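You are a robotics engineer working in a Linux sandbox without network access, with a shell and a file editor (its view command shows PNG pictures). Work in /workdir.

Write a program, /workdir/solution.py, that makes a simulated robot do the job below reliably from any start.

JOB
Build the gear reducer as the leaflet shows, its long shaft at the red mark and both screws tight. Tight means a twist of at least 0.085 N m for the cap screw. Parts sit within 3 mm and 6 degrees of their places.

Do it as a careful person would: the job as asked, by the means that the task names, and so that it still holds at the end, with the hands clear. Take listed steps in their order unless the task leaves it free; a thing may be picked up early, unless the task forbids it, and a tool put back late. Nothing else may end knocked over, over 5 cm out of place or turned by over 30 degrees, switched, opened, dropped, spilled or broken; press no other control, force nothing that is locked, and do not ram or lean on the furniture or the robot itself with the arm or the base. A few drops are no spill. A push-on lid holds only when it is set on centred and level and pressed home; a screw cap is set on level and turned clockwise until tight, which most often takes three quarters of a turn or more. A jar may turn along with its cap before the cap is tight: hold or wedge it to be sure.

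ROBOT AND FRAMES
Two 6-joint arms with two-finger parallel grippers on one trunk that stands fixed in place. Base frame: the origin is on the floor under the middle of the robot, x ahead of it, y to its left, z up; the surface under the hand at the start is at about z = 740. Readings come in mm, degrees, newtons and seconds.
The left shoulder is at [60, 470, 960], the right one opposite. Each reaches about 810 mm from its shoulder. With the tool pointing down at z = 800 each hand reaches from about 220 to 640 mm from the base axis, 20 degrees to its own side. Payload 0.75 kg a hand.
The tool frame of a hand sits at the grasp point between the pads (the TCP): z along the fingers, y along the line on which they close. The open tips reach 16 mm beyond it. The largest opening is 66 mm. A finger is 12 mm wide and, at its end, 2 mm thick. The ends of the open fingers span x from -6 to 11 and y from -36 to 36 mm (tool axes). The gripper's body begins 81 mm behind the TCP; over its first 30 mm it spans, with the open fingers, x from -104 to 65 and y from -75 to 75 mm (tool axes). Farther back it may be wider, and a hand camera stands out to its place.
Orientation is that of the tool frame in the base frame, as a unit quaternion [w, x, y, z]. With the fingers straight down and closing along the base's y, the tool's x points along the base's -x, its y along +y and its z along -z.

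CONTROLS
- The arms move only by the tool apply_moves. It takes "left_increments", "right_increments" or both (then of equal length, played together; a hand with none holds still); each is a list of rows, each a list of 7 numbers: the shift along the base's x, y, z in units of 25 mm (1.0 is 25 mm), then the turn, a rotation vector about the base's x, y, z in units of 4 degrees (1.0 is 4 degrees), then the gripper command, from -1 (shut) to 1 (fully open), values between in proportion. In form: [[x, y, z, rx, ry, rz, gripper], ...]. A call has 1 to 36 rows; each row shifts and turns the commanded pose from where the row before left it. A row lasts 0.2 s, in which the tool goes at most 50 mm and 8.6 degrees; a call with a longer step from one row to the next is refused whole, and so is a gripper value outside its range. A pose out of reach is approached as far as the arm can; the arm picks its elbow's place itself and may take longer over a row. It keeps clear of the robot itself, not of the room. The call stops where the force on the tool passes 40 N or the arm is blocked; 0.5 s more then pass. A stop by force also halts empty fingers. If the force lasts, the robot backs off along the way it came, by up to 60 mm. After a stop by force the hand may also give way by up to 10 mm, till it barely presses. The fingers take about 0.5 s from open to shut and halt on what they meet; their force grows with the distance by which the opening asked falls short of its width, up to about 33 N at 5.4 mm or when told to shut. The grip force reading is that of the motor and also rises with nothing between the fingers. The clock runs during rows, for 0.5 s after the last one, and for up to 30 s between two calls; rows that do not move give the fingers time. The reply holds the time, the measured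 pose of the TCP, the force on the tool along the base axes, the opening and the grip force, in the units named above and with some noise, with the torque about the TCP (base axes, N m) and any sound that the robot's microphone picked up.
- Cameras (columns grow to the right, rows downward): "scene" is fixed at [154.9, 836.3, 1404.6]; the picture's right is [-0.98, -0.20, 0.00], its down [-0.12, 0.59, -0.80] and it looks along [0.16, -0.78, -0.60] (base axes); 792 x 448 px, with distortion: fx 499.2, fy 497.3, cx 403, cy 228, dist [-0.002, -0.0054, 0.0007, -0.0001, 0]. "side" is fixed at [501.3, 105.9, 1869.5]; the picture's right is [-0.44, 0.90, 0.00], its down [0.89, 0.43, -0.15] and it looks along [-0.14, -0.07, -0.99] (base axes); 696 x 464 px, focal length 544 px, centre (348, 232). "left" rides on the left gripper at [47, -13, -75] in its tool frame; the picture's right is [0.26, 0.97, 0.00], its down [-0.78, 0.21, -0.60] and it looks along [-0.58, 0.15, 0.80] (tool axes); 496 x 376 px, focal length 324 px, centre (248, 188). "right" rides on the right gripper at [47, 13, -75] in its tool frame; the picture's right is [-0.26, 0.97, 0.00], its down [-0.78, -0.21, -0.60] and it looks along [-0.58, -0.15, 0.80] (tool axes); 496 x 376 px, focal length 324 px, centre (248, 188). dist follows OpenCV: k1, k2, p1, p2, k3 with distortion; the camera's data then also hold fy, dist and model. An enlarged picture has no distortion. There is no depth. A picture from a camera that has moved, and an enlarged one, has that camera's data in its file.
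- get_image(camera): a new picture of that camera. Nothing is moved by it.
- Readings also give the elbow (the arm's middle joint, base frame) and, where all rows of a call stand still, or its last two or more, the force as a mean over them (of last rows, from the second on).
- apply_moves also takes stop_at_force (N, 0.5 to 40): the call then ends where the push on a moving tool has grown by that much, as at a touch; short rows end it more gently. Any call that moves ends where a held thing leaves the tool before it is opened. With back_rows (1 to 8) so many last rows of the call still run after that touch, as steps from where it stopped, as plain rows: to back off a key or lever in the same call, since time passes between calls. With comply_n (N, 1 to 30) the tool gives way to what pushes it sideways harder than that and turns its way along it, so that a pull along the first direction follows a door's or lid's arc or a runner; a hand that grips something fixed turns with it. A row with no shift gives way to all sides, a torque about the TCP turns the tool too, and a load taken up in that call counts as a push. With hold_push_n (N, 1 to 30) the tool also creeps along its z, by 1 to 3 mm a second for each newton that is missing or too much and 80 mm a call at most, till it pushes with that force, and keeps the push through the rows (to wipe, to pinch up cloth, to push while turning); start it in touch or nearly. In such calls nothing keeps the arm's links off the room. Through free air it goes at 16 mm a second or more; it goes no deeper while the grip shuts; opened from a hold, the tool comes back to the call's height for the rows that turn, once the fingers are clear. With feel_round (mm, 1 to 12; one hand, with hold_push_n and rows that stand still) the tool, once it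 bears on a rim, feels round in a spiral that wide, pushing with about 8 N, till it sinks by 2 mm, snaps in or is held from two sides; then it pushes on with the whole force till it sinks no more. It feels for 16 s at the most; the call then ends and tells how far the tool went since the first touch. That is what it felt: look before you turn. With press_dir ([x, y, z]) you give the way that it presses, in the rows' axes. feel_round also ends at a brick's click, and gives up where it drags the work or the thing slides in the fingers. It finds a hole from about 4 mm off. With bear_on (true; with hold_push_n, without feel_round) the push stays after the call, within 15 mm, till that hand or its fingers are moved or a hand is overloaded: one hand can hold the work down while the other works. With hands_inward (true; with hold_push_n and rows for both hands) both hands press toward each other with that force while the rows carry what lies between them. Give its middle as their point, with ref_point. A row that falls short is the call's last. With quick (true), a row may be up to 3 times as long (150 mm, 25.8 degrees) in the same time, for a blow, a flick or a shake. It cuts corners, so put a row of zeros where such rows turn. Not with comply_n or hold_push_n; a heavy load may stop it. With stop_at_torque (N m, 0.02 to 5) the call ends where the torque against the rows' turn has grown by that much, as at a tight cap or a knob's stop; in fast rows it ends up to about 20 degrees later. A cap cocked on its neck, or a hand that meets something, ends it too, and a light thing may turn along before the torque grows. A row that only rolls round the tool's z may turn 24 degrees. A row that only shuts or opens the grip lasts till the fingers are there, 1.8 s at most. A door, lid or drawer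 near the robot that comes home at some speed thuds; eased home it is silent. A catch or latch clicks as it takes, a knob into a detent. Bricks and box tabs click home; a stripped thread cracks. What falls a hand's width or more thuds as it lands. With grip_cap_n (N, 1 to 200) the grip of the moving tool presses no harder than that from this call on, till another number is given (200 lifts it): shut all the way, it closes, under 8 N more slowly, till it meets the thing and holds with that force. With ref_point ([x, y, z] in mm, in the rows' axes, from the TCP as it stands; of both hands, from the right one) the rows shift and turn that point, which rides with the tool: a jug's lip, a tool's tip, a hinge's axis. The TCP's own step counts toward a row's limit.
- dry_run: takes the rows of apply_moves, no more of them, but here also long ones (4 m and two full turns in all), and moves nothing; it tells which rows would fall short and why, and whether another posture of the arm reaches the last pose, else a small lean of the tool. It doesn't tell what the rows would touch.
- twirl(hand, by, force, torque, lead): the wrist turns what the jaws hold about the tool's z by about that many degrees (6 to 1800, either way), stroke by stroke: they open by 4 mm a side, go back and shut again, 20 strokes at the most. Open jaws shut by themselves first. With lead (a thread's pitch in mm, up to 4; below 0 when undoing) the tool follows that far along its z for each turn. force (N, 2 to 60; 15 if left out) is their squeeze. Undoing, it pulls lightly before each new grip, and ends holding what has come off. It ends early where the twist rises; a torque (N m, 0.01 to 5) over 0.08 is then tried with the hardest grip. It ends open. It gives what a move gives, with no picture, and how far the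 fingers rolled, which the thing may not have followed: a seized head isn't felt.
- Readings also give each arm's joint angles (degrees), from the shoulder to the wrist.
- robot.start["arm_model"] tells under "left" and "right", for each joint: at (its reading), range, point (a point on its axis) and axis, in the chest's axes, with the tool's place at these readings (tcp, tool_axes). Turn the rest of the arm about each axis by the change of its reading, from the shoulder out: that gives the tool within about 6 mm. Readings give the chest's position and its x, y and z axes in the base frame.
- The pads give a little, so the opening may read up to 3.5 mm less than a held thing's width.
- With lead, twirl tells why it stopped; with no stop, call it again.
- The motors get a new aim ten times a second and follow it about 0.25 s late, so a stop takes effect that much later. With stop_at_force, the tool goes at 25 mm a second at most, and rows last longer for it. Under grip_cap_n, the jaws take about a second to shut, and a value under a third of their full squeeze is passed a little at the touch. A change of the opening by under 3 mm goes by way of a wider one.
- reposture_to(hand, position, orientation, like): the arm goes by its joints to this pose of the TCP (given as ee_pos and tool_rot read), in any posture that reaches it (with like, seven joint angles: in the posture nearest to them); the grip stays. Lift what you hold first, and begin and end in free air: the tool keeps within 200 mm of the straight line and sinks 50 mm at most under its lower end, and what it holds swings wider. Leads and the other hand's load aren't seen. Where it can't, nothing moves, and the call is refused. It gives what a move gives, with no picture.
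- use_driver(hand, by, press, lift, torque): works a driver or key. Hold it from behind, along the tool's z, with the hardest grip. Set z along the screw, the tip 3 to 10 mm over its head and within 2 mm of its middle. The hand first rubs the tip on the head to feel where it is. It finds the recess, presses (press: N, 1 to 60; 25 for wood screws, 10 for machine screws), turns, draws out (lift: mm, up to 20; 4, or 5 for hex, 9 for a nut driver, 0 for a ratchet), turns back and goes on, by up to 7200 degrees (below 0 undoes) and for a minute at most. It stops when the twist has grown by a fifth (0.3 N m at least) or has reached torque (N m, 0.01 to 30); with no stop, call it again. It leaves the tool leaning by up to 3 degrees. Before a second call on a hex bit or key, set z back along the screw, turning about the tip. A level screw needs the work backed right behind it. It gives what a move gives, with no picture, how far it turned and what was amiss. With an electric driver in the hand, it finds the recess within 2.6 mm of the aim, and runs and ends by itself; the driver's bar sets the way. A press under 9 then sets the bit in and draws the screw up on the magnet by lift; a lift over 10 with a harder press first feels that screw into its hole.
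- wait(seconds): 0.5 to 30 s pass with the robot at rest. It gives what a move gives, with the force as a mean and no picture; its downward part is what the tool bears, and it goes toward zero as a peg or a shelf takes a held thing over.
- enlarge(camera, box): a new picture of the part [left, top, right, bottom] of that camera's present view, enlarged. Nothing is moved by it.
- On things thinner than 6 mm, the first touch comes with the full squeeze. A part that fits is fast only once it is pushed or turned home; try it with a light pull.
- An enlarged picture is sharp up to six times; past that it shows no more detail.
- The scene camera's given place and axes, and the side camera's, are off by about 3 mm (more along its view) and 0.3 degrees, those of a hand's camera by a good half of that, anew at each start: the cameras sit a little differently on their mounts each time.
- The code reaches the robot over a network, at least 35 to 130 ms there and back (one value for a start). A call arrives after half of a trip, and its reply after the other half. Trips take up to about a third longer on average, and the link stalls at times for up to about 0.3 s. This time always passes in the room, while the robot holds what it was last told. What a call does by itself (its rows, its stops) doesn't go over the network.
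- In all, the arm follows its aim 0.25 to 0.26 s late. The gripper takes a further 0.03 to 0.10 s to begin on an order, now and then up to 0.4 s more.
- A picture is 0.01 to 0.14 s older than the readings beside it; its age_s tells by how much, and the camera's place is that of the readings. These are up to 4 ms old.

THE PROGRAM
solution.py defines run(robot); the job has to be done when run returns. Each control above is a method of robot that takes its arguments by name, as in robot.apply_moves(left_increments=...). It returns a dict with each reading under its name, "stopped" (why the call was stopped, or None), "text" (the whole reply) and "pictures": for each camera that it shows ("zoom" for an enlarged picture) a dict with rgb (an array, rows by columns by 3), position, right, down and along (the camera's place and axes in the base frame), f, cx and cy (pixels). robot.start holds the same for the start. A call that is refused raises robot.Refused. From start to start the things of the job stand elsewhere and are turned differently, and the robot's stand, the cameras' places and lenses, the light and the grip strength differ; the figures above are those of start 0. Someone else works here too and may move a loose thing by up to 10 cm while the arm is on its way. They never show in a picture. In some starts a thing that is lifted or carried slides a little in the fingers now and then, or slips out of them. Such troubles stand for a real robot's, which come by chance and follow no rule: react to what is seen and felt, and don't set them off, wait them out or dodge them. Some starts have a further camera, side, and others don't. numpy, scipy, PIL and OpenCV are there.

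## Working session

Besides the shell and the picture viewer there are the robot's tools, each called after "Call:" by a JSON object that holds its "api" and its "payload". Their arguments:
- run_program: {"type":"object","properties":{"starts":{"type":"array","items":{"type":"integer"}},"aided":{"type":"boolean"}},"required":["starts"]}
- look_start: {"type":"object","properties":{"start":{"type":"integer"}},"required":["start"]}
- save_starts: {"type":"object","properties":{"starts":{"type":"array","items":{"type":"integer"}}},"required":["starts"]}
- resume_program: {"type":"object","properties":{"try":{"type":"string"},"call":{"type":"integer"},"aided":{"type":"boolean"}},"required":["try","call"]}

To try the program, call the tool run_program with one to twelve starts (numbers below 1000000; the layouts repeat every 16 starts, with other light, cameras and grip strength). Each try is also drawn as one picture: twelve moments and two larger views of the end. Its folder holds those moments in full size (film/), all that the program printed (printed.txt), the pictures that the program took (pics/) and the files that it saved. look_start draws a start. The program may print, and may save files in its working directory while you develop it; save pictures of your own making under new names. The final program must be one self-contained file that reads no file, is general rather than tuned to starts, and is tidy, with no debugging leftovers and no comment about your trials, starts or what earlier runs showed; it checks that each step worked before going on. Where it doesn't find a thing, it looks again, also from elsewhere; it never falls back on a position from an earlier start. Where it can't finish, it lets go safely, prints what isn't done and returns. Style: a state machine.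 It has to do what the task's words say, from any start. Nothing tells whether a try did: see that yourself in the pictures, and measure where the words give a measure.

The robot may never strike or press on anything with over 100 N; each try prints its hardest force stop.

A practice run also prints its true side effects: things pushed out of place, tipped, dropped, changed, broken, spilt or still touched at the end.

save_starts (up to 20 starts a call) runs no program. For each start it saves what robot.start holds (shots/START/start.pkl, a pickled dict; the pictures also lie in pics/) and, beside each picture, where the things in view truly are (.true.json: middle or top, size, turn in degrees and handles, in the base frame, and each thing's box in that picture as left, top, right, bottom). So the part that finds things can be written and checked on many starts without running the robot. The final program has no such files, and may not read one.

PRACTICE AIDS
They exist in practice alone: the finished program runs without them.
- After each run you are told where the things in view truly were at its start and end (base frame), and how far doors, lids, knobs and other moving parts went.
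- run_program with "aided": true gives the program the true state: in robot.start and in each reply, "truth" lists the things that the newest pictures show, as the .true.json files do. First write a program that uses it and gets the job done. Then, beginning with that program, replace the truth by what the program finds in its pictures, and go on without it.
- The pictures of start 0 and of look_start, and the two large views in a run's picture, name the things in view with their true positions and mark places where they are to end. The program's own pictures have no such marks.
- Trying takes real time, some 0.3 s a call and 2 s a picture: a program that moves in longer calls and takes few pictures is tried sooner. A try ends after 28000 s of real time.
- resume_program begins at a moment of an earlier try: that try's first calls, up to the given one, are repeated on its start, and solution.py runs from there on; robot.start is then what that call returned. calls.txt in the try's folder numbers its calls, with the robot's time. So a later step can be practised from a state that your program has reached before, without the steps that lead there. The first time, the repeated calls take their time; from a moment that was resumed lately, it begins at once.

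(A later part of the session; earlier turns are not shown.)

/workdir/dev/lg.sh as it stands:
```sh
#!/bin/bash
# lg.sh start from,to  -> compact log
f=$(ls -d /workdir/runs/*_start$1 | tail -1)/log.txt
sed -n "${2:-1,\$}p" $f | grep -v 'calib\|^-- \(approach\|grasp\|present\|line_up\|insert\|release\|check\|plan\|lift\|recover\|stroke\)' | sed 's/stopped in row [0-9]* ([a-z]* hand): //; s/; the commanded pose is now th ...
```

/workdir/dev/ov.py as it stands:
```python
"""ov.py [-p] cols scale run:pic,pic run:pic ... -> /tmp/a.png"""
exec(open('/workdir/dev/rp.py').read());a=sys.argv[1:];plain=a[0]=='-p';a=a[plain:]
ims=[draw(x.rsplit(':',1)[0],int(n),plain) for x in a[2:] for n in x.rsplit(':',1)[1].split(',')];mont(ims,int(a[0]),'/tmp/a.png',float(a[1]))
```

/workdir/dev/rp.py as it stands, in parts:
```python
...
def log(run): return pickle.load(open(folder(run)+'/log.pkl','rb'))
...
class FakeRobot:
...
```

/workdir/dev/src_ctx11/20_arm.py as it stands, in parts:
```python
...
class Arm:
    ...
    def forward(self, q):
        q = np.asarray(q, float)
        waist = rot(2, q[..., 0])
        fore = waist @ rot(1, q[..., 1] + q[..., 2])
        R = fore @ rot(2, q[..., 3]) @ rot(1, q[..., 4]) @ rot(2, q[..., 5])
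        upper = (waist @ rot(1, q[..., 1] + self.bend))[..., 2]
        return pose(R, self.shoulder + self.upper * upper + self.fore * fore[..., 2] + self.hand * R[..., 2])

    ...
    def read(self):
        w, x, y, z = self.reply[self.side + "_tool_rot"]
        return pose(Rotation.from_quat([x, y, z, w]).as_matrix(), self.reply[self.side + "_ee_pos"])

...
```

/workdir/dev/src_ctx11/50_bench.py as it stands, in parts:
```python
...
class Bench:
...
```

```bash
cd /workdir; cat > /tmp/f.py <<'E'
exec(open('/workdir/dev/rp.py').read())
import glob
for n in (176,178,179,182,184,186,187,188,189):
    M=log('024:%d'%n)['moves']; b=Bench(FakeRobot(n))
    for i,m in enumerate(M):
        if m[5]==1.5 and m[6]:
            arm=b.arms[m[0]=='right']
            s=f'{n} {m[6][:8]:8s}'
            for j in (i-2,i-1,i,i+1):
                x=M[j]; a=arm.forward(x[1])[:3,3]; t=arm.forward(x[2][-1])[:3,3]; e=arm.forward(x[4])[:3,3]
                s+=f' | v{x[5]:.0f} dz{(t-a)[2]:5.1f} m{(e-t)[2]:4.1f} F{x[7][2]:4.1f}'
            print(s)
E
OMP_NUM_THREADS=1 python3 /tmp/f.py
```

```text
176 screw    | v20 dz -1.2 m 0.9 F 2.7 | v20 dz -0.9 m 0.9 F 2.1 | v2 dz -3.6 m 3.2 F 8.5 | v4 dz  8.0 m-5.7 F-2.2
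178 small ge | v10 dz-50.4 m-2.0 F 1.5 | v20 dz -1.9 m 0.3 F 0.9 | v2 dz -3.0 m 1.3 F 0.2 | v4 dz  8.0 m-2.1 F-2.1
179 green ho | v20 dz -3.9 m 0.7 F 1.3 | v20 dz -0.7 m-0.0 F-3.1 | v2 dz -2.7 m 0.4 F 1.0 | v4 dz  8.0 m 1.4 F-2.4
179 blue hou | v20 dz -3.6 m 0.7 F 1.2 | v20 dz -0.7 m 0.1 F 2.0 | v2 dz -2.8 m 0.1 F 1.7 | v4 dz  8.0 m-0.8 F-3.5
179 blue hou | v20 dz -0.8 m-1.2 F-0.8 | v20 dz  1.2 m-1.2 F 0.3 | v2 dz -1.5 m 1.8 F 0.6 | v4 dz  8.0 m-5.9 F-2.9
179 blue hou | v20 dz -1.4 m-0.8 F 0.8 | v20 dz  0.8 m-0.6 F-3.6 | v2 dz -2.1 m 1.9 F 1.6 | v4 dz  8.0 m-0.4 F-2.4
179 bearing  | v20 dz -0.1 m-1.3 F-1.5 | v20 dz  1.3 m 1.4 F-0.4 | v2 dz -4.1 m-0.0 F 3.4 | v4 dz  8.0 m-0.1 F-2.2
179 stepped  | v20 dz -1.6 m-0.5 F 0.6 | v20 dz  0.5 m 0.1 F-2.1 | v2 dz -2.8 m 1.3 F 3.6 | v4 dz  8.0 m 1.5 F-1.6
179 small ge | v20 dz -1.9 m-2.4 F-2.7 | v20 dz  2.4 m 1.1 F-3.1 | v2 dz -3.8 m 1.8 F 1.0 | v4 dz  8.0 m-2.9 F-3.4
182 green ho | v20 dz  0.3 m-0.1 F-3.0 | v20 dz  0.1 m-0.5 F-2.7 | v2 dz -2.2 m 0.7 F 0.9 | v4 dz  8.0 m-1.9 F-2.7
182 blue hou | v10 dz-53.6 m 0.7 F 0.3 | v20 dz -4.6 m-0.2 F 0.7 | v2 dz -2.5 m 0.3 F 1.8 | v4 dz  8.0 m-2.2 F-2.9
182 bearing  | v20 dz  0.3 m-0.7 F 0.5 | v20 dz  0.7 m 0.5 F 0.1 | v2 dz -3.2 m 1.8 F 4.4 | v4 dz  8.0 m-1.0 F-2.3
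182 bearing  | v20 dz  0.9 m-0.5 F-2.4 | v20 dz  0.5 m-0.2 F 0.4 | v2 dz -2.4 m 1.2 F 1.1 | v4 dz  8.0 m-2.2 F-2.5
182 bearing  | v10 dz-57.3 m 0.8 F 1.5 | v20 dz -4.9 m-0.1 F 0.6 | v2 dz -2.6 m 0.7 F 1.8 | v4 dz  8.0 m-0.1 F-3.0
182 short sh | v20 dz -0.7 m 0.7 F-2.0 | v20 dz -0.7 m 0.6 F-1.5 | v2 dz -3.3 m 3.2 F 3.0 | v4 dz  8.0 m-1.1 F-3.4
182 stepped  | v20 dz  0.8 m-1.6 F-3.4 | v20 dz  1.6 m 0.0 F-3.4 | v2 dz -2.7 m 0.3 F 0.2 | v4 dz  8.0 m 0.1 F-2.7
184 small ge | v10 dz-52.1 m 1.8 F 1.3 | v20 dz -5.8 m 0.7 F 1.0 | v2 dz -3.4 m 0.7 F 1.4 | v4 dz  8.0 m 1.0 F-1.9
184 screw    | v20 dz -1.9 m 1.8 F 3.5 | v20 dz -1.8 m 1.7 F 7.9 | v2 dz -4.4 m 3.9 F 9.0 | v4 dz  8.0 m-4.8 F-1.9
184 screw    | v20 dz -1.4 m 1.5 F 4.1 | v20 dz -1.5 m 1.4 F 4.8 | v2 dz -4.1 m 3.9 F 6.2 | v4 dz  8.0 m-7.9 F-3.2
186 small ge | v10 dz-54.9 m 0.8 F 0.7 | v20 dz -4.7 m-0.4 F 2.2 | v2 dz -2.3 m-0.3 F 1.2 | v4 dz  8.0 m-1.4 F-3.2
186 large ge | v20 dz  0.8 m 2.1 F-1.5 | v20 dz -2.1 m-0.6 F-3.7 | v2 dz -2.1 m-0.2 F 5.0 | v4 dz  8.0 m-0.4 F-3.4
186 small ge | v20 dz -4.5 m 0.1 F 0.6 | v20 dz -0.1 m 0.0 F-0.9 | v2 dz -2.7 m-0.5 F 3.4 | v4 dz  8.0 m-0.7 F-1.9
186 screw    | v20 dz -2.4 m 0.9 F 1.7 | v20 dz -0.9 m-0.5 F-2.4 | v2 dz -2.2 m 1.5 F 1.3 | v4 dz  8.0 m 1.3 F-2.0
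187 blue hou | v10 dz-56.3 m 0.7 F 1.1 | v20 dz -4.8 m 0.4 F 2.6 | v2 dz -3.1 m 1.0 F 2.3 | v4 dz  8.0 m-2.9 F-2.9
187 blue hou | v20 dz -1.5 m 1.1 F 1.5 | v20 dz -1.1 m 0.1 F 0.6 | v2 dz -2.8 m 0.8 F 0.0 | v4 dz  8.0 m-3.9 F-2.3
187 green ho | v20 dz -0.2 m 0.4 F 1.3 | v20 dz -0.4 m 0.5 F 1.2 | v2 dz -3.2 m 0.4 F 1.0 | v4 dz  8.0 m 1.6 F-1.1
187 blue hou | v10 dz-54.2 m-0.8 F 1.8 | v20 dz -3.0 m 0.1 F 1.4 | v2 dz -2.8 m-0.1 F 0.8 | v4 dz  8.0 m-0.3 F-2.6
187 blue hou | v10 dz-52.6 m-0.3 F 0.3 | v20 dz -3.4 m 0.0 F 0.3 | v2 dz -2.7 m 0.4 F 0.8 | v4 dz  8.0 m-0.4 F-2.4
187 bearing  | v20 dz -0.6 m-0.0 F-2.3 | v20 dz  0.0 m-0.0 F-2.9 | v2 dz -2.7 m 0.4 F 6.7 | v4 dz  8.0 m-0.6 F-1.6
187 stepped  | v20 dz  0.8 m 0.7 F-2.8 | v20 dz -0.7 m 0.9 F 0.7 | v2 dz -3.6 m 0.8 F 8.1 | v4 dz  8.0 m-0.2 F-1.9
188 bearing  | v20 dz -1.2 m-0.5 F 0.7 | v20 dz  0.5 m-0.9 F-3.0 | v2 dz -1.8 m 1.2 F 4.0 | v4 dz  8.0 m-2.5 F-2.6
188 long sha | v10 dz-54.6 m 0.8 F 1.6 | v20 dz -0.3 m 0.1 F-1.9 | v2 dz -2.8 m 2.9 F 2.7 | v4 dz  8.0 m 0.3 F-2.3
189 screw    | v20 dz  1.1 m-2.0 F-3.4 | v20 dz  2.0 m-0.4 F-2.4 | v2 dz -2.3 m 1.3 F 1.2 | v4 dz  8.0 m-0.7 F-3.0
```

```bash
cd /workdir; OMP_NUM_THREADS=1 python3 dev/ov.py 3 0.9 184:567,575,577,588,592,594 2>&1 | tail -3; f=runs/024_start184/log.txt; grep -n "p57[0-9]\]" $f | cut -c1-170
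```

```text
451:  base 0.86 272 [0. 0.1 -0.1 0. -0.2 0.4] [p571]
452:   part bridge bar 0.0 0 [0.9 -0.1 102. ] -179.86 was [0.9 -0.1] -179.86 [p572]
454:  held 0.77 36 [1.2 1.2 0. -0.8 1.3 0.4] 8.7 [p575]
455:  base 0.0 0 [0. 0. -0. 0. 0. -0.1] [p576]
456:   part bridge bar 0.55 34 [-1.7 -0.6 103.9] -179.67 was [0.9 -0.1] -179.86 [p577]
```

View /tmp/a.png

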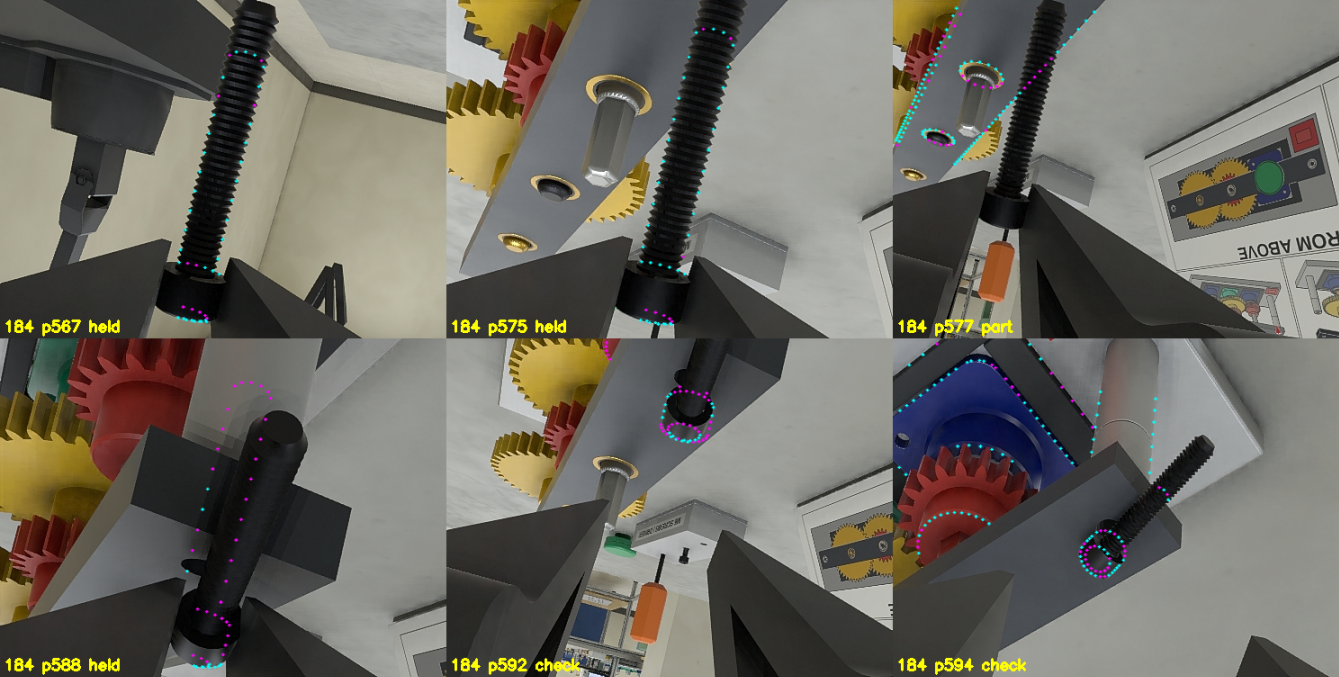

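```bash
cd /workdir; f=runs/024_start184/log.txt; k=$(grep -n "p672\]" $f | head -1 | cut -d: -f1); dev/lg.sh 184 $k,\$ 150 | grep -v "^identify" | head -70;  OMP_NUM_THREADS=1 python3 dev/ov.py 3 0.9 184:681,685,687 2>&1 | tail -3
```

```text
inspect screw 0.9 65 [0 -0.2 0 1.6 0.2 -0.7] 76.44 p672 []
grasp [-0.1 0.2 -0.3 1.1 0.4 0 ] 8.7
held 0.66 31 [-0.4 -1.3 0 -1.1 -0.1 0.4] 8.7 p681
base 0.76 145 [0.2 0.1 -0.3 0.4 -0.1 0.1] p682
part bridge bar 0.8 53 [-0.6 0.5 102.3] -179.19 was [-1.9 0.1] -179.76 p683
held 0.77 33 [0.5 -1.1 0 3.6 0.3 -2.7] 8.7 p685
base 0 0 [-0.2 -0.8 1.9 -3.5 -2.8 0.2] p686
part bridge bar 0.79 50 [-1.2 0.4 102.3] -179.36 was [-0.6 0.5] -179.19 p687
dip 0 29.5 [0 0] [-0.2 0.2 -0.1 -0.8 -0.8 33.6] [-0.8 -0.1 -0.2 -0.2 -4.8 31.9] [-2.6 -0.2 8.7]
dip 1 29.5 [0.4 1.5] [0.2 -0.2 0.1 1 1.4 30.5] [0.1 0 0 1.6 2.5 22.4] [-1.1 0.5 0.7]
dip 0 19.5 [0.4 1.5] [0.1 0 0 0.7 3.7 22.4] [0.2 -0.1 0.3 2.4 3.7 14.4] [0.9 1.5 2.1]
down [0.3 -0.1 0.3 3.4 3.4 3.9] [-1.7 1.1 2.6]
down [0.1 0.1 -0.1 2.4 3 -2.2] [-0.5 1.7 2.6]
held 0.5 18 [3.9 31 -0.9 -5.9 -0.6 -0.7] 9 p699
inserted [0.1 0.1 -0.1 2.4 3 -2.2]
seated 1 14 | 0.08 4 [0 0 0 0.4 1.5 0.5] | 0.35 23 [5.9 5.3 -0.2 -5.8 3 24.6] p703 []
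seated 0.76 59 | 0.11 5 [0 -0.1 0 -0.7 -1.8 -0.5] | 0.14 7 [-4.5 -3.7 0 1.9 -2.6 6.4] p705 []
seated 0.87 52 | 0.09 4 [0.1 0.5 0 -0.4 -1.3 -0.5] | 0.1 6 [-11.4 2.1 0.1 -0.9 -8.9 5.1] p707 []
seated 0.81 51 | 0.08 4 [-0.1 0.1 0 0.4 0.9 0.4] | 0.09 5 [-9.9 1.9 -0.1 -1.4 -8.2 5.6] p709 []
part bridge bar 0.85 29 [-0.5 0.8 102.1] -179.46 was [-1.2 0.4] -179.36 p710
!!!! Setback("the screw doesn't sit in its place")
===== leg screw left 1.58 pitch 0 50 [504.8 156.8 810.5] False
inspect screw 0.2 9 [-0.2 -0.6 0 -3.4 4.5 -0.2] -85 p713 []
inspect screw 0.33 19 [-2.3 3.4 0 -6.8 -9.8 0.3] -85 p715 []
!!!! Lost("the screw isn't where it was")
-- take_stock l screw t 1091.3 call 715
stock []
===== leg screw left 20.09 pitch 90 0 [571.9 270.6 749.5] [306.8 285.5]
inspect screw 0.7 40 [-5.8 -8.9 29.8 9.1 -1 4 ] 68.2 p724 []
!!!! 'the screw has moved'
===== leg screw left 20.14 pitch 80 330 [574.6 271 742.5] False
inspect screw 0.73 45 [-0.4 -0.9 0 4.1 -1.8 0.1] 68.14 p726 []
grasp [0.2 -0.1 -0.1 -0.6 -0.6 -2.2] 8.6
held 0.72 26 [-1.2 -0.4 0 0.6 0.6 -0.2] 8.6 p738
base 0 0 [0 0 0 0 0 -0.5] p739
base 0.83 269 [0 0.1 0.3 -0.8 0.6 -0.3] p742
part bridge bar 0 0 [0.9 1.3 102 ] -179.46 was [-0.5 0.8] -179.46 p743
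held 0.62 25 [-0.7 -2.6 0 -0.9 0.3 0 ] 8.6 p746
base 0 0 [0 0 0 0 0 -0.2] p747
part bridge bar 0.75 40 [3.2 2 102.9] 179.78 was [-0.5 0.8] -179.46 p748
dip 0 29.5 [0 0] [0.2 -0.1 0 -0.3 0.4 31.1] [-0.1 -0.5 0.1 2.7 -0.5 29.6] [-4.9 1.4 2.3]
dip 1 29.5 [-1.1 -0.1] [-0.1 0 -0.1 -1.7 0 34 ] [-0.3 -0.4 0 1 -1.1 29.6] [-5.6 1.6 4.7]
held 0.78 38 [-11.5 -25.6 0.5 -5.8 2.5 -0.4] 8.5 p758
dip 2 29.5 [-0.7 1 ] [-0.2 -0.5 -0.3 1.8 0.6 35.4] [-0.1 -0.5 -0.1 0 1.2 26.4] [-3 1.4 0.6]
more [0 0 -0.2 0.1 1.3 22.9] [-6.4 3.1 0.1]
dip 0 19.5 [-0.7 1 ] [0 0 -0.2 1.8 -1 22.9] [-0.2 -0.1 0 0.2 1.6 16.6] [7.4 -3.1 -1.6]
more [0 -0.4 0.1 0.5 2.9 14.2] [-0.5 0.8 1.9]
down [-0.2 -0.9 0.2 2.8 2.1 11.8] [-0.7 1.3 2.1]
down [-0.2 -0.3 -0.1 0.7 2.5 6 ] [0 1 1.3]
down [-0.4 -0.3 0.1 0.8 1.4 3.3] [-0.5 1.1 3 ]
held 0.59 17 [13.2 21.3 -1.3 -1 0.2 2.8] 8.5 p767
inserted [22 -11.4 -1.2 8.3 17.1 9.7]
seated 1 14 | 0 0 [0 0.1 0 0.2 0.3 0 ] | 0.26 16 [6.6 11 -0.3 -6.5 7.1 21.4] p771 []
seated 0.72 56 | 0.11 5 [0.1 -0.1 0 -0.8 -1.3 -0.4] | 0.12 6 [-3.3 -3 0 1.5 -2.1 6.8] p773 []
seated 0.86 56 | 0.08 4 [-0.2 0 0 0.9 0.6 0.3] | 0.13 8 [-14.3 -4.6 0.4 3.2 -10.6 4.9] p775 []
seated 0.68 49 | 0.12 6 [0.5 0.7 0 -1.7 -1 -0.6] | 0.15 9 [-9.8 7.3 -0.2 -4.8 -7 5.2] p777 []
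part bridge bar 0.85 29 [-0.5 -0.9 101.9] 179.91 was [2.1 1.3] 179.78 p778
!!!! Setback("the screw doesn't sit in its place")
-- finish l screw t 1192.4 call 777
```

```bash
cd /workdir; for n in 180 181; do f=runs/024_start$n/log.txt; k=$(grep -n "slipped" $f | tail -1 | cut -d: -f1); dev/lg.sh $n $((k-6)),$((k+14)) 150; echo; done; dev/lg.sh 181 1,40 150 | grep -i "bridge\|stock"; ls runs/024_start180 runs/024_start180/film | head -40
```

```text
RESULT A [0.2 -0.1 0.7 0.3 -0.2 0.6] [([557, 66, 764], 20, 0)]
held 0.88 84 [-11.6 -11.3 1 0.2 0 -1.8] 37.6 p218
base 0.9 65 [-0.1 -0.1 0.1 -0.2 0 0 ] p219
TRIAL B 0 dir 0.97 ease -10.9
above [-1.4 -0.4 -0.2 -34.9 32.2 11.9]
TEXT 221 the held thing left the tool
!!!! Lost('the green housing slipped from the fingers')
-- take_stock l green housing t 318.2 call 223
identify green housing 0.59 0.6 0.5 0.5 [483.5 96.7 735.7] 65.44 2.69 p227
identify small gear 0.44 0.44 0.18 0.18 [490.2 171.6 733.4] -5.14 2.1 p228
identify green housing 0.67 0.69 0.5 0.5 [479.8 101.5 750.4] 68.07 1.77 p231
identify small gear 0.46 0.46 0.26 0.26 [490.3 171.9 732.6] 3.24 2.47 p232
identify green housing 0.68 0.71 0.48 0.48 [480.4 101.2 749 ] 68.17 1.47 p235
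identify small gear 0.42 0.42 0.2 0.2 [485.6 169.6 746.6] 0.24 2.4 p236
identify small gear 0.42 0.42 0.2 0.2 [488.7 172.1 744.2] -6.56 1.8 p239
identify green housing 0.63 0.57 0.34 0.29 [488.2 95.5 738.7] 65.65 3.62 p242
identify green housing 0.66 0.45 0.45 0.33 [477.6 100.4 749.9] 68 4.54 p250
identify small gear 0.47 0.45 0.29 0.26 [491.2 172.4 747.7] 2.42 1.38 p258
identify green housing 0.54 0.54 0.4 0.4 [486.3 98 742.3] 66.59 3.17 p261

corner 3 [1.2 0.6 0.4 -4.1 4.1 5.5] [12.5 -11.2 -2.5]
TEXT 518 left hand REACH: row 13 (row 13: joint 2 at its end (1 is at the shoulder); short by 3 mm and 1 degrees)
corner 3 [2.5 2 0.7 -3.3 2.8 11.6] [-2 3 4.2]
held 0.74 59 [5.3 2.3 0.2 -0.2 0.5 -1.2] 24.3 p520
RESULT D [-6.4 -6.2 0.8 0.2 -0.4 5.5] [([537, -15, 771], 16, 9)]
TEXT 520 the held thing left the tool
!!!! Lost('the blue housing slipped from the fingers')
-- take_stock l blue housing t 742 call 522
identify blue housing 0.86 0.86 0.62 0.62 [544.2 -9.2 741.6] 14.75 1.72 p527
stock []
!!!! Lost("the blue housing can't be reached")
-- take_stock l blue housing t 753.6 call 527
stock []
!!!! Lost("the blue housing can't be reached")

-- take_stock l blue housing t 52 call 34
identify bridge bar 0.59 0.51 0.56 0.49 [401.5 -59.8 752.4] -86.42 0.63 p50
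identify bridge bar 0.93 0.6 0.9 0.58 [398.5 1.1 751.7] -86.63 0.27 p51
identify bridge bar 0.61 0.61 0.56 0.56 [397.6 61.1 749.7] -86.87 0.8 p65
identify bridge bar 0.77 0.46 0.76 0.46 [403 -57.8 751.3] -87 0.43 p66
identify bridge bar 0.78 0.64 0.82 0.68 [399.3 2.5 751.8] -86.95 0.3 p67
runs/024_start180:
calls.txt
film
film.png
log.pkl
log.txt
pics
printed.txt
solution.py

runs/024_start180/film:
00_0s.png
01_40s.png
02_98s.png
03_141s.png
04_195s.png
05_273s.png
06_425s.png
07_587s.png
08_723s.png
09_851s.png
10_1047s.png
11_1193s.png
```

```bash
cd /workdir; cat src/10_geometry.py; cat dev/stub.py; cat dev/sub.py; ls dev
```

```text
from collections import Counter, namedtuple
from functools import cached_property, lru_cache
from itertools import chain, islice

import cv2
import numpy as np
from scipy.optimize import least_squares
from scipy.spatial import ConvexHull
from scipy.spatial.transform import Rotation

inv = np.linalg.inv
norm = np.linalg.norm


class Setback(Exception):
    """A step did not work out; the state machine decides what to do about it."""


class Lost(Setback):
    """A thing isn't where it was taken to be."""

    def __init__(self, shape, point, why):
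        super().__init__("the %s %s" % (shape.name, why))
        self.point = point


class Jam(Setback):
    """A held thing didn't go into its place."""


# ---------------------------------------------------------------- geometry (mm, degrees, 4 x 4 poses)

def pose(R=None, p=(0, 0, 0)):
    R = np.eye(3) if R is None else np.asarray(R)
    T = np.zeros(np.broadcast_shapes(R.shape[:-2], np.shape(p)[:-1]) + (4, 4))
    T[..., :3, :3], T[..., :3, 3], T[..., 3, 3] = R, p, 1
    return T


def rot(axis, degrees):
    """Rotation matrices about x (0), y (1) or z (2)."""
    a = np.radians(degrees)
    i, j = (axis + 1) % 3, (axis + 2) % 3
    R = np.zeros(np.shape(a) + (3, 3))
    R[..., axis, axis] = 1
    R[..., i, i] = R[..., j, j] = np.cos(a)
    R[..., j, i], R[..., i, j] = np.sin(a), -np.sin(a)
    return R


def shift(x=0.0, y=0.0, z=0.0):
    return pose(p=np.stack(np.broadcast_arrays(x, y, z), -1))


def spin(degrees):
    return pose(rot(2, degrees))


def upright(p, yaw=0.0):
    return pose(rot(2, yaw), p)


def from_twist(x):
    return pose(Rotation.from_rotvec(x[:3], degrees=True).as_matrix(), x[3:6])


def turn_of(R):
    return Rotation.from_matrix(R[..., :3, :3]).as_rotvec(degrees=True)


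def to_twist(T):
    return np.concatenate([turn_of(T), T[..., :3, 3]], -1)


def carry(T, points):
    return np.asarray(points, float) @ np.swapaxes(T[..., :3, :3], -1, -2) + T[..., None, :3, 3]


def yaw_of(T):
    return np.degrees(np.arctan2(T[..., 1, 0] - T[..., 0, 1], T[..., 0, 0] + T[..., 1, 1]))


def tilt_of(T):
    return np.degrees(np.arccos(np.clip(T[..., 2, 2], -1, 1)))


def wrap(angle, period=360.0):
    return (angle + period / 2) % period - period / 2


def unit(degrees):
    a = np.radians(degrees)
    return np.stack([np.cos(a), np.sin(a)], -1)


def grid(*axes):
    return [axis.ravel() for axis in np.meshgrid(*axes, indexing="ij")]


def within(points, low, high):
    """The indices of the points that lie in the box."""
    found = np.flatnonzero(points[:, 2] < high[2])
    return found[((points[found] > low) & (points[found] < high)).all(1)]


def about(point, T):
    """The motion T carried out about the point."""
    return pose(p=point) @ T @ pose(p=-np.asarray(point))


def between(A, B, share):
    """The pose that lies this share of the way from A to B."""
    R = Rotation.from_rotvec(turn_of(B @ inv(A)) * share, degrees=True).as_matrix()
    return pose(R @ A[:3, :3], A[:3, 3] + (B[:3, 3] - A[:3, 3]) * share)


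class Solid:
    """A convex body, kept as its corners and its bounding planes."""

    def __init__(self, corners):
        self.corners = np.asarray(corners, float)
        self.planes = np.unique(ConvexHull(self.corners).equations.round(5), axis=0)
        self.spine = np.linspace(*([*self.corners.mean(0)[:2], z] for z in np.sort(self.corners[:, 2])[[0, -1]]), 3)

    def depth(self, points):
        """About the distance of the points from the body; negative inside."""
        return (points @ self.planes[:, :3].T + self.planes[:, 3]).max(-1)

    def hides(self, points, eye, margin):
        """Which points the body, grown by the margin, hides from the eye."""
        start = points @ self.planes[:, :3].T + self.planes[:, 3] - margin
        slope = (eye - points) @ self.planes[:, :3].T
        slope[np.abs(slope) < 1e-9] = 1e-9
        t = -start / slope
        enter = np.where(slope < 0, t, 0).max(1)
        leave = np.where(slope > 0, t, 1).min(1)
        return enter < leave


def prism(outline, z0, z1):
    return Solid([[x, y, z] for x, y in outline for z in (z0, z1)])


def cylinder(radius, z0, z1, x=0.0, y=0.0):
    return prism(polygon(radius, 16) + [x, y], z0, z1)


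def rectangle(x0, x1, y0, y1):
    return np.array([[x0, y0], [x1, y0], [x1, y1], [x0, y1]], float)


def rounded(half_x, half_y, radius):
    corners = rectangle(radius - half_x, half_x - radius, radius - half_y, half_y - radius)
    return np.vstack([corner + radius * unit(180 + 90 * k + np.linspace(0, 90, 4)) for k, corner in enumerate(corners)])


def polygon(radius, count=24):
    return radius * unit(np.arange(count) * 360 / count)


def block(x0, x1, y0, y1, z0, z1):
    return prism(rectangle(x0, x1, y0, y1), z0, z1)
"""kinematic stub with an oracle for sight: catches crashes only"""
import sys,pickle,os,json,numpy as np,time
n=int(sys.argv[1]);ARGV=sys.argv;sys.argv=sys.argv[:1];__name__='stub'
exec(open('/workdir/dev/planall.py').read());world=layout(n%16)
for f in ['/workdir/src/15_dev.py']+ARGV[2:]: exec(open(f).read())
os.makedirs(f'/tmp/x_start{n}',exist_ok=True);os.chdir(f'/tmp/x_start{n}')
if not world.all_of(TOOL_BLOCK):
    P=upright([300,-500,740]);world.things+=[Thing(TOOL_BLOCK,P)]+[Thing(s,P@T) for s,T in COMES_WITH[TOOL_BLOCK]]
s0=pickle.load(open(f'/workdir/shots/{n%32}/start.pkl','rb'));rng=np.random.default_rng(n);P_FAIL=float(os.environ.get('FAIL',0))
class R:
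    start=s0;Refused=EOFError
    def __init__(s): s.A={k:Arm(s,k) for k in('left','right')};s.T={k:a.read() for k,a in s.A.items()};s.o=dict(left=66,right=66);s.t=0;s.floor=None
    def rep(s,**k):
        r=dict(s0);r['t']=s.t;r['text']='t: 0'
        for a,T in s.T.items():
            x,y,z,w=Rotation.from_matrix(T[:3,:3]).as_quat();r[a+'_tool_rot']=[w,x,y,z];r[a+'_ee_pos']=T[:3,3].tolist();r[a+'_opening']=s.o[a]
        r.update(k);return r
    def apply_moves(s,**k):
        for a,arm in s.A.items():
            for row in k.get(a+'_increments',[]):
                row=np.array(row);assert np.linalg.norm(row[:3])<=2 and np.linalg.norm(row[3:6])<=2.15*(3 if k.get('quick') else 1) and abs(row[6])<=1,row
                C=arm.command;arm.command=pose(Rotation.from_rotvec(row[3:6]*4,degrees=True).as_matrix()@C[:3,:3],C[:3,3]+25*row[:3]);s.o[a]=33*(row[6]+1) or JOB.step.shape.width-1;s.t+=.2
                q=arm.inverse(arm.command);q0=arm.inverse(s.T[a]);sag,f=arm.slack(q0);sag,f=arm.slack(q-sag);s.T[a]=arm.forward(np.clip(q0,q-sag-f,q-sag+f))
        s.t+=.6
        stopped="stub" if rng.random()<P_FAIL/5 else "torque" if "stop_at_torque" in k and rng.random()<.3 else None
        if stopped:
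            for a,arm in s.A.items():
                if a+'_increments' in k: arm.command=s.T[a]
        if rng.random()<P_FAIL/10 and JOB.arm.load:
            s.o[JOB.arm.side]=0;s.drop(JOB.arm.load)
        return s.rep(stopped=stopped)
    def drop(s,shape):
        spots,c=free_spots(JOB.bench,shape);world.things.append(Thing(shape,pose(p=spots[rng.integers(len(spots))])@(shape.stands if shape.lies is None else shape.lies)))
    def get_image(s,camera):
        r=s.enlarge(camera,0);r['pictures'][camera]=r['pictures']['zoom'];return r
    def enlarge(s,camera,box):
        C=s.T[camera]@s.A[camera].mount;p=dict(s0['pictures'][camera]);p.update(position=C[:3,3],right=C[:3,0],down=C[:3,1],along=C[:3,2]);return s.rep(pictures={'zoom':p})
def fit(v,m,g,*a,**k):
    g=np.reshape(g,(-1,4,4))
    if m is BASE: return Match(world.reducer.pose,.9,99,.9,np.eye(6))
    if rng.random()<P_FAIL:
        if JOB.leg and m is JOB.leg.thing.shape and JOB.leg.thing in JOB.bench.things and len(world.all_of(m))<2: world.things.append(Thing(m,JOB.leg.thing.pose))
        return Match(g[0],.1,3,.1,np.eye(6))
    return Match(g[len(g)//2],.9,99,.9,np.eye(6))
def notice(bench,arm,missing):
    v=bench.look(arm)
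    for t in list(world.things):
        s=BASE if t is world.reducer else t.shape
        if s in missing() and v.inside(v.pixels([t.pose[:3,3]]),20)[0]:
            register(bench,Thing(s,t.pose),missing())
            for o in list(world.things):
                if o is not world.reducer and (o is t or o.shape in [x for x,_ in COMES_WITH.get(s,[])]): world.things.remove(o)
if P_FAIL:
    real=Fitting.is_past;Fitting.is_past=lambda s,l:real(s,l) and rng.random()>.3
robot=Counted(R());JOB=Job(robot);t0=time.time();dev_run(JOB);print('sim',robot.t,'calls',robot.calls,'cpu',time.time()-t0)
def sub(p,*pairs):
    s=open(p).read()
    for a,b in pairs:
        assert s.count(a)==1,(p,a,s.count(a));s=s.replace(a,b)
    open(p,'w').write(s)
def part(p,a,b):
    s=open(p).read();i=s.index(a);return s[i:s.index(b,i)]
__pycache__
basefit.py
det.pkl
explore.py
fit.py
kin.py
lg.sh
lib.py
mk.sh
mont.py
ov.py
planall.py
rp.py
shape.py
src_ctx10
src_ctx11
src_ctx4
src_ctx6
src_ctx7
src_ctx8
st.py
stub.py
sub.py
sv.py
t_body.py
t_exp.py
t_full.py
t_side.py
t_steps.py
test_calib.py
test_geom.py
test_hand.py
test_rest.py
test_skill.py
test_x1.py
```

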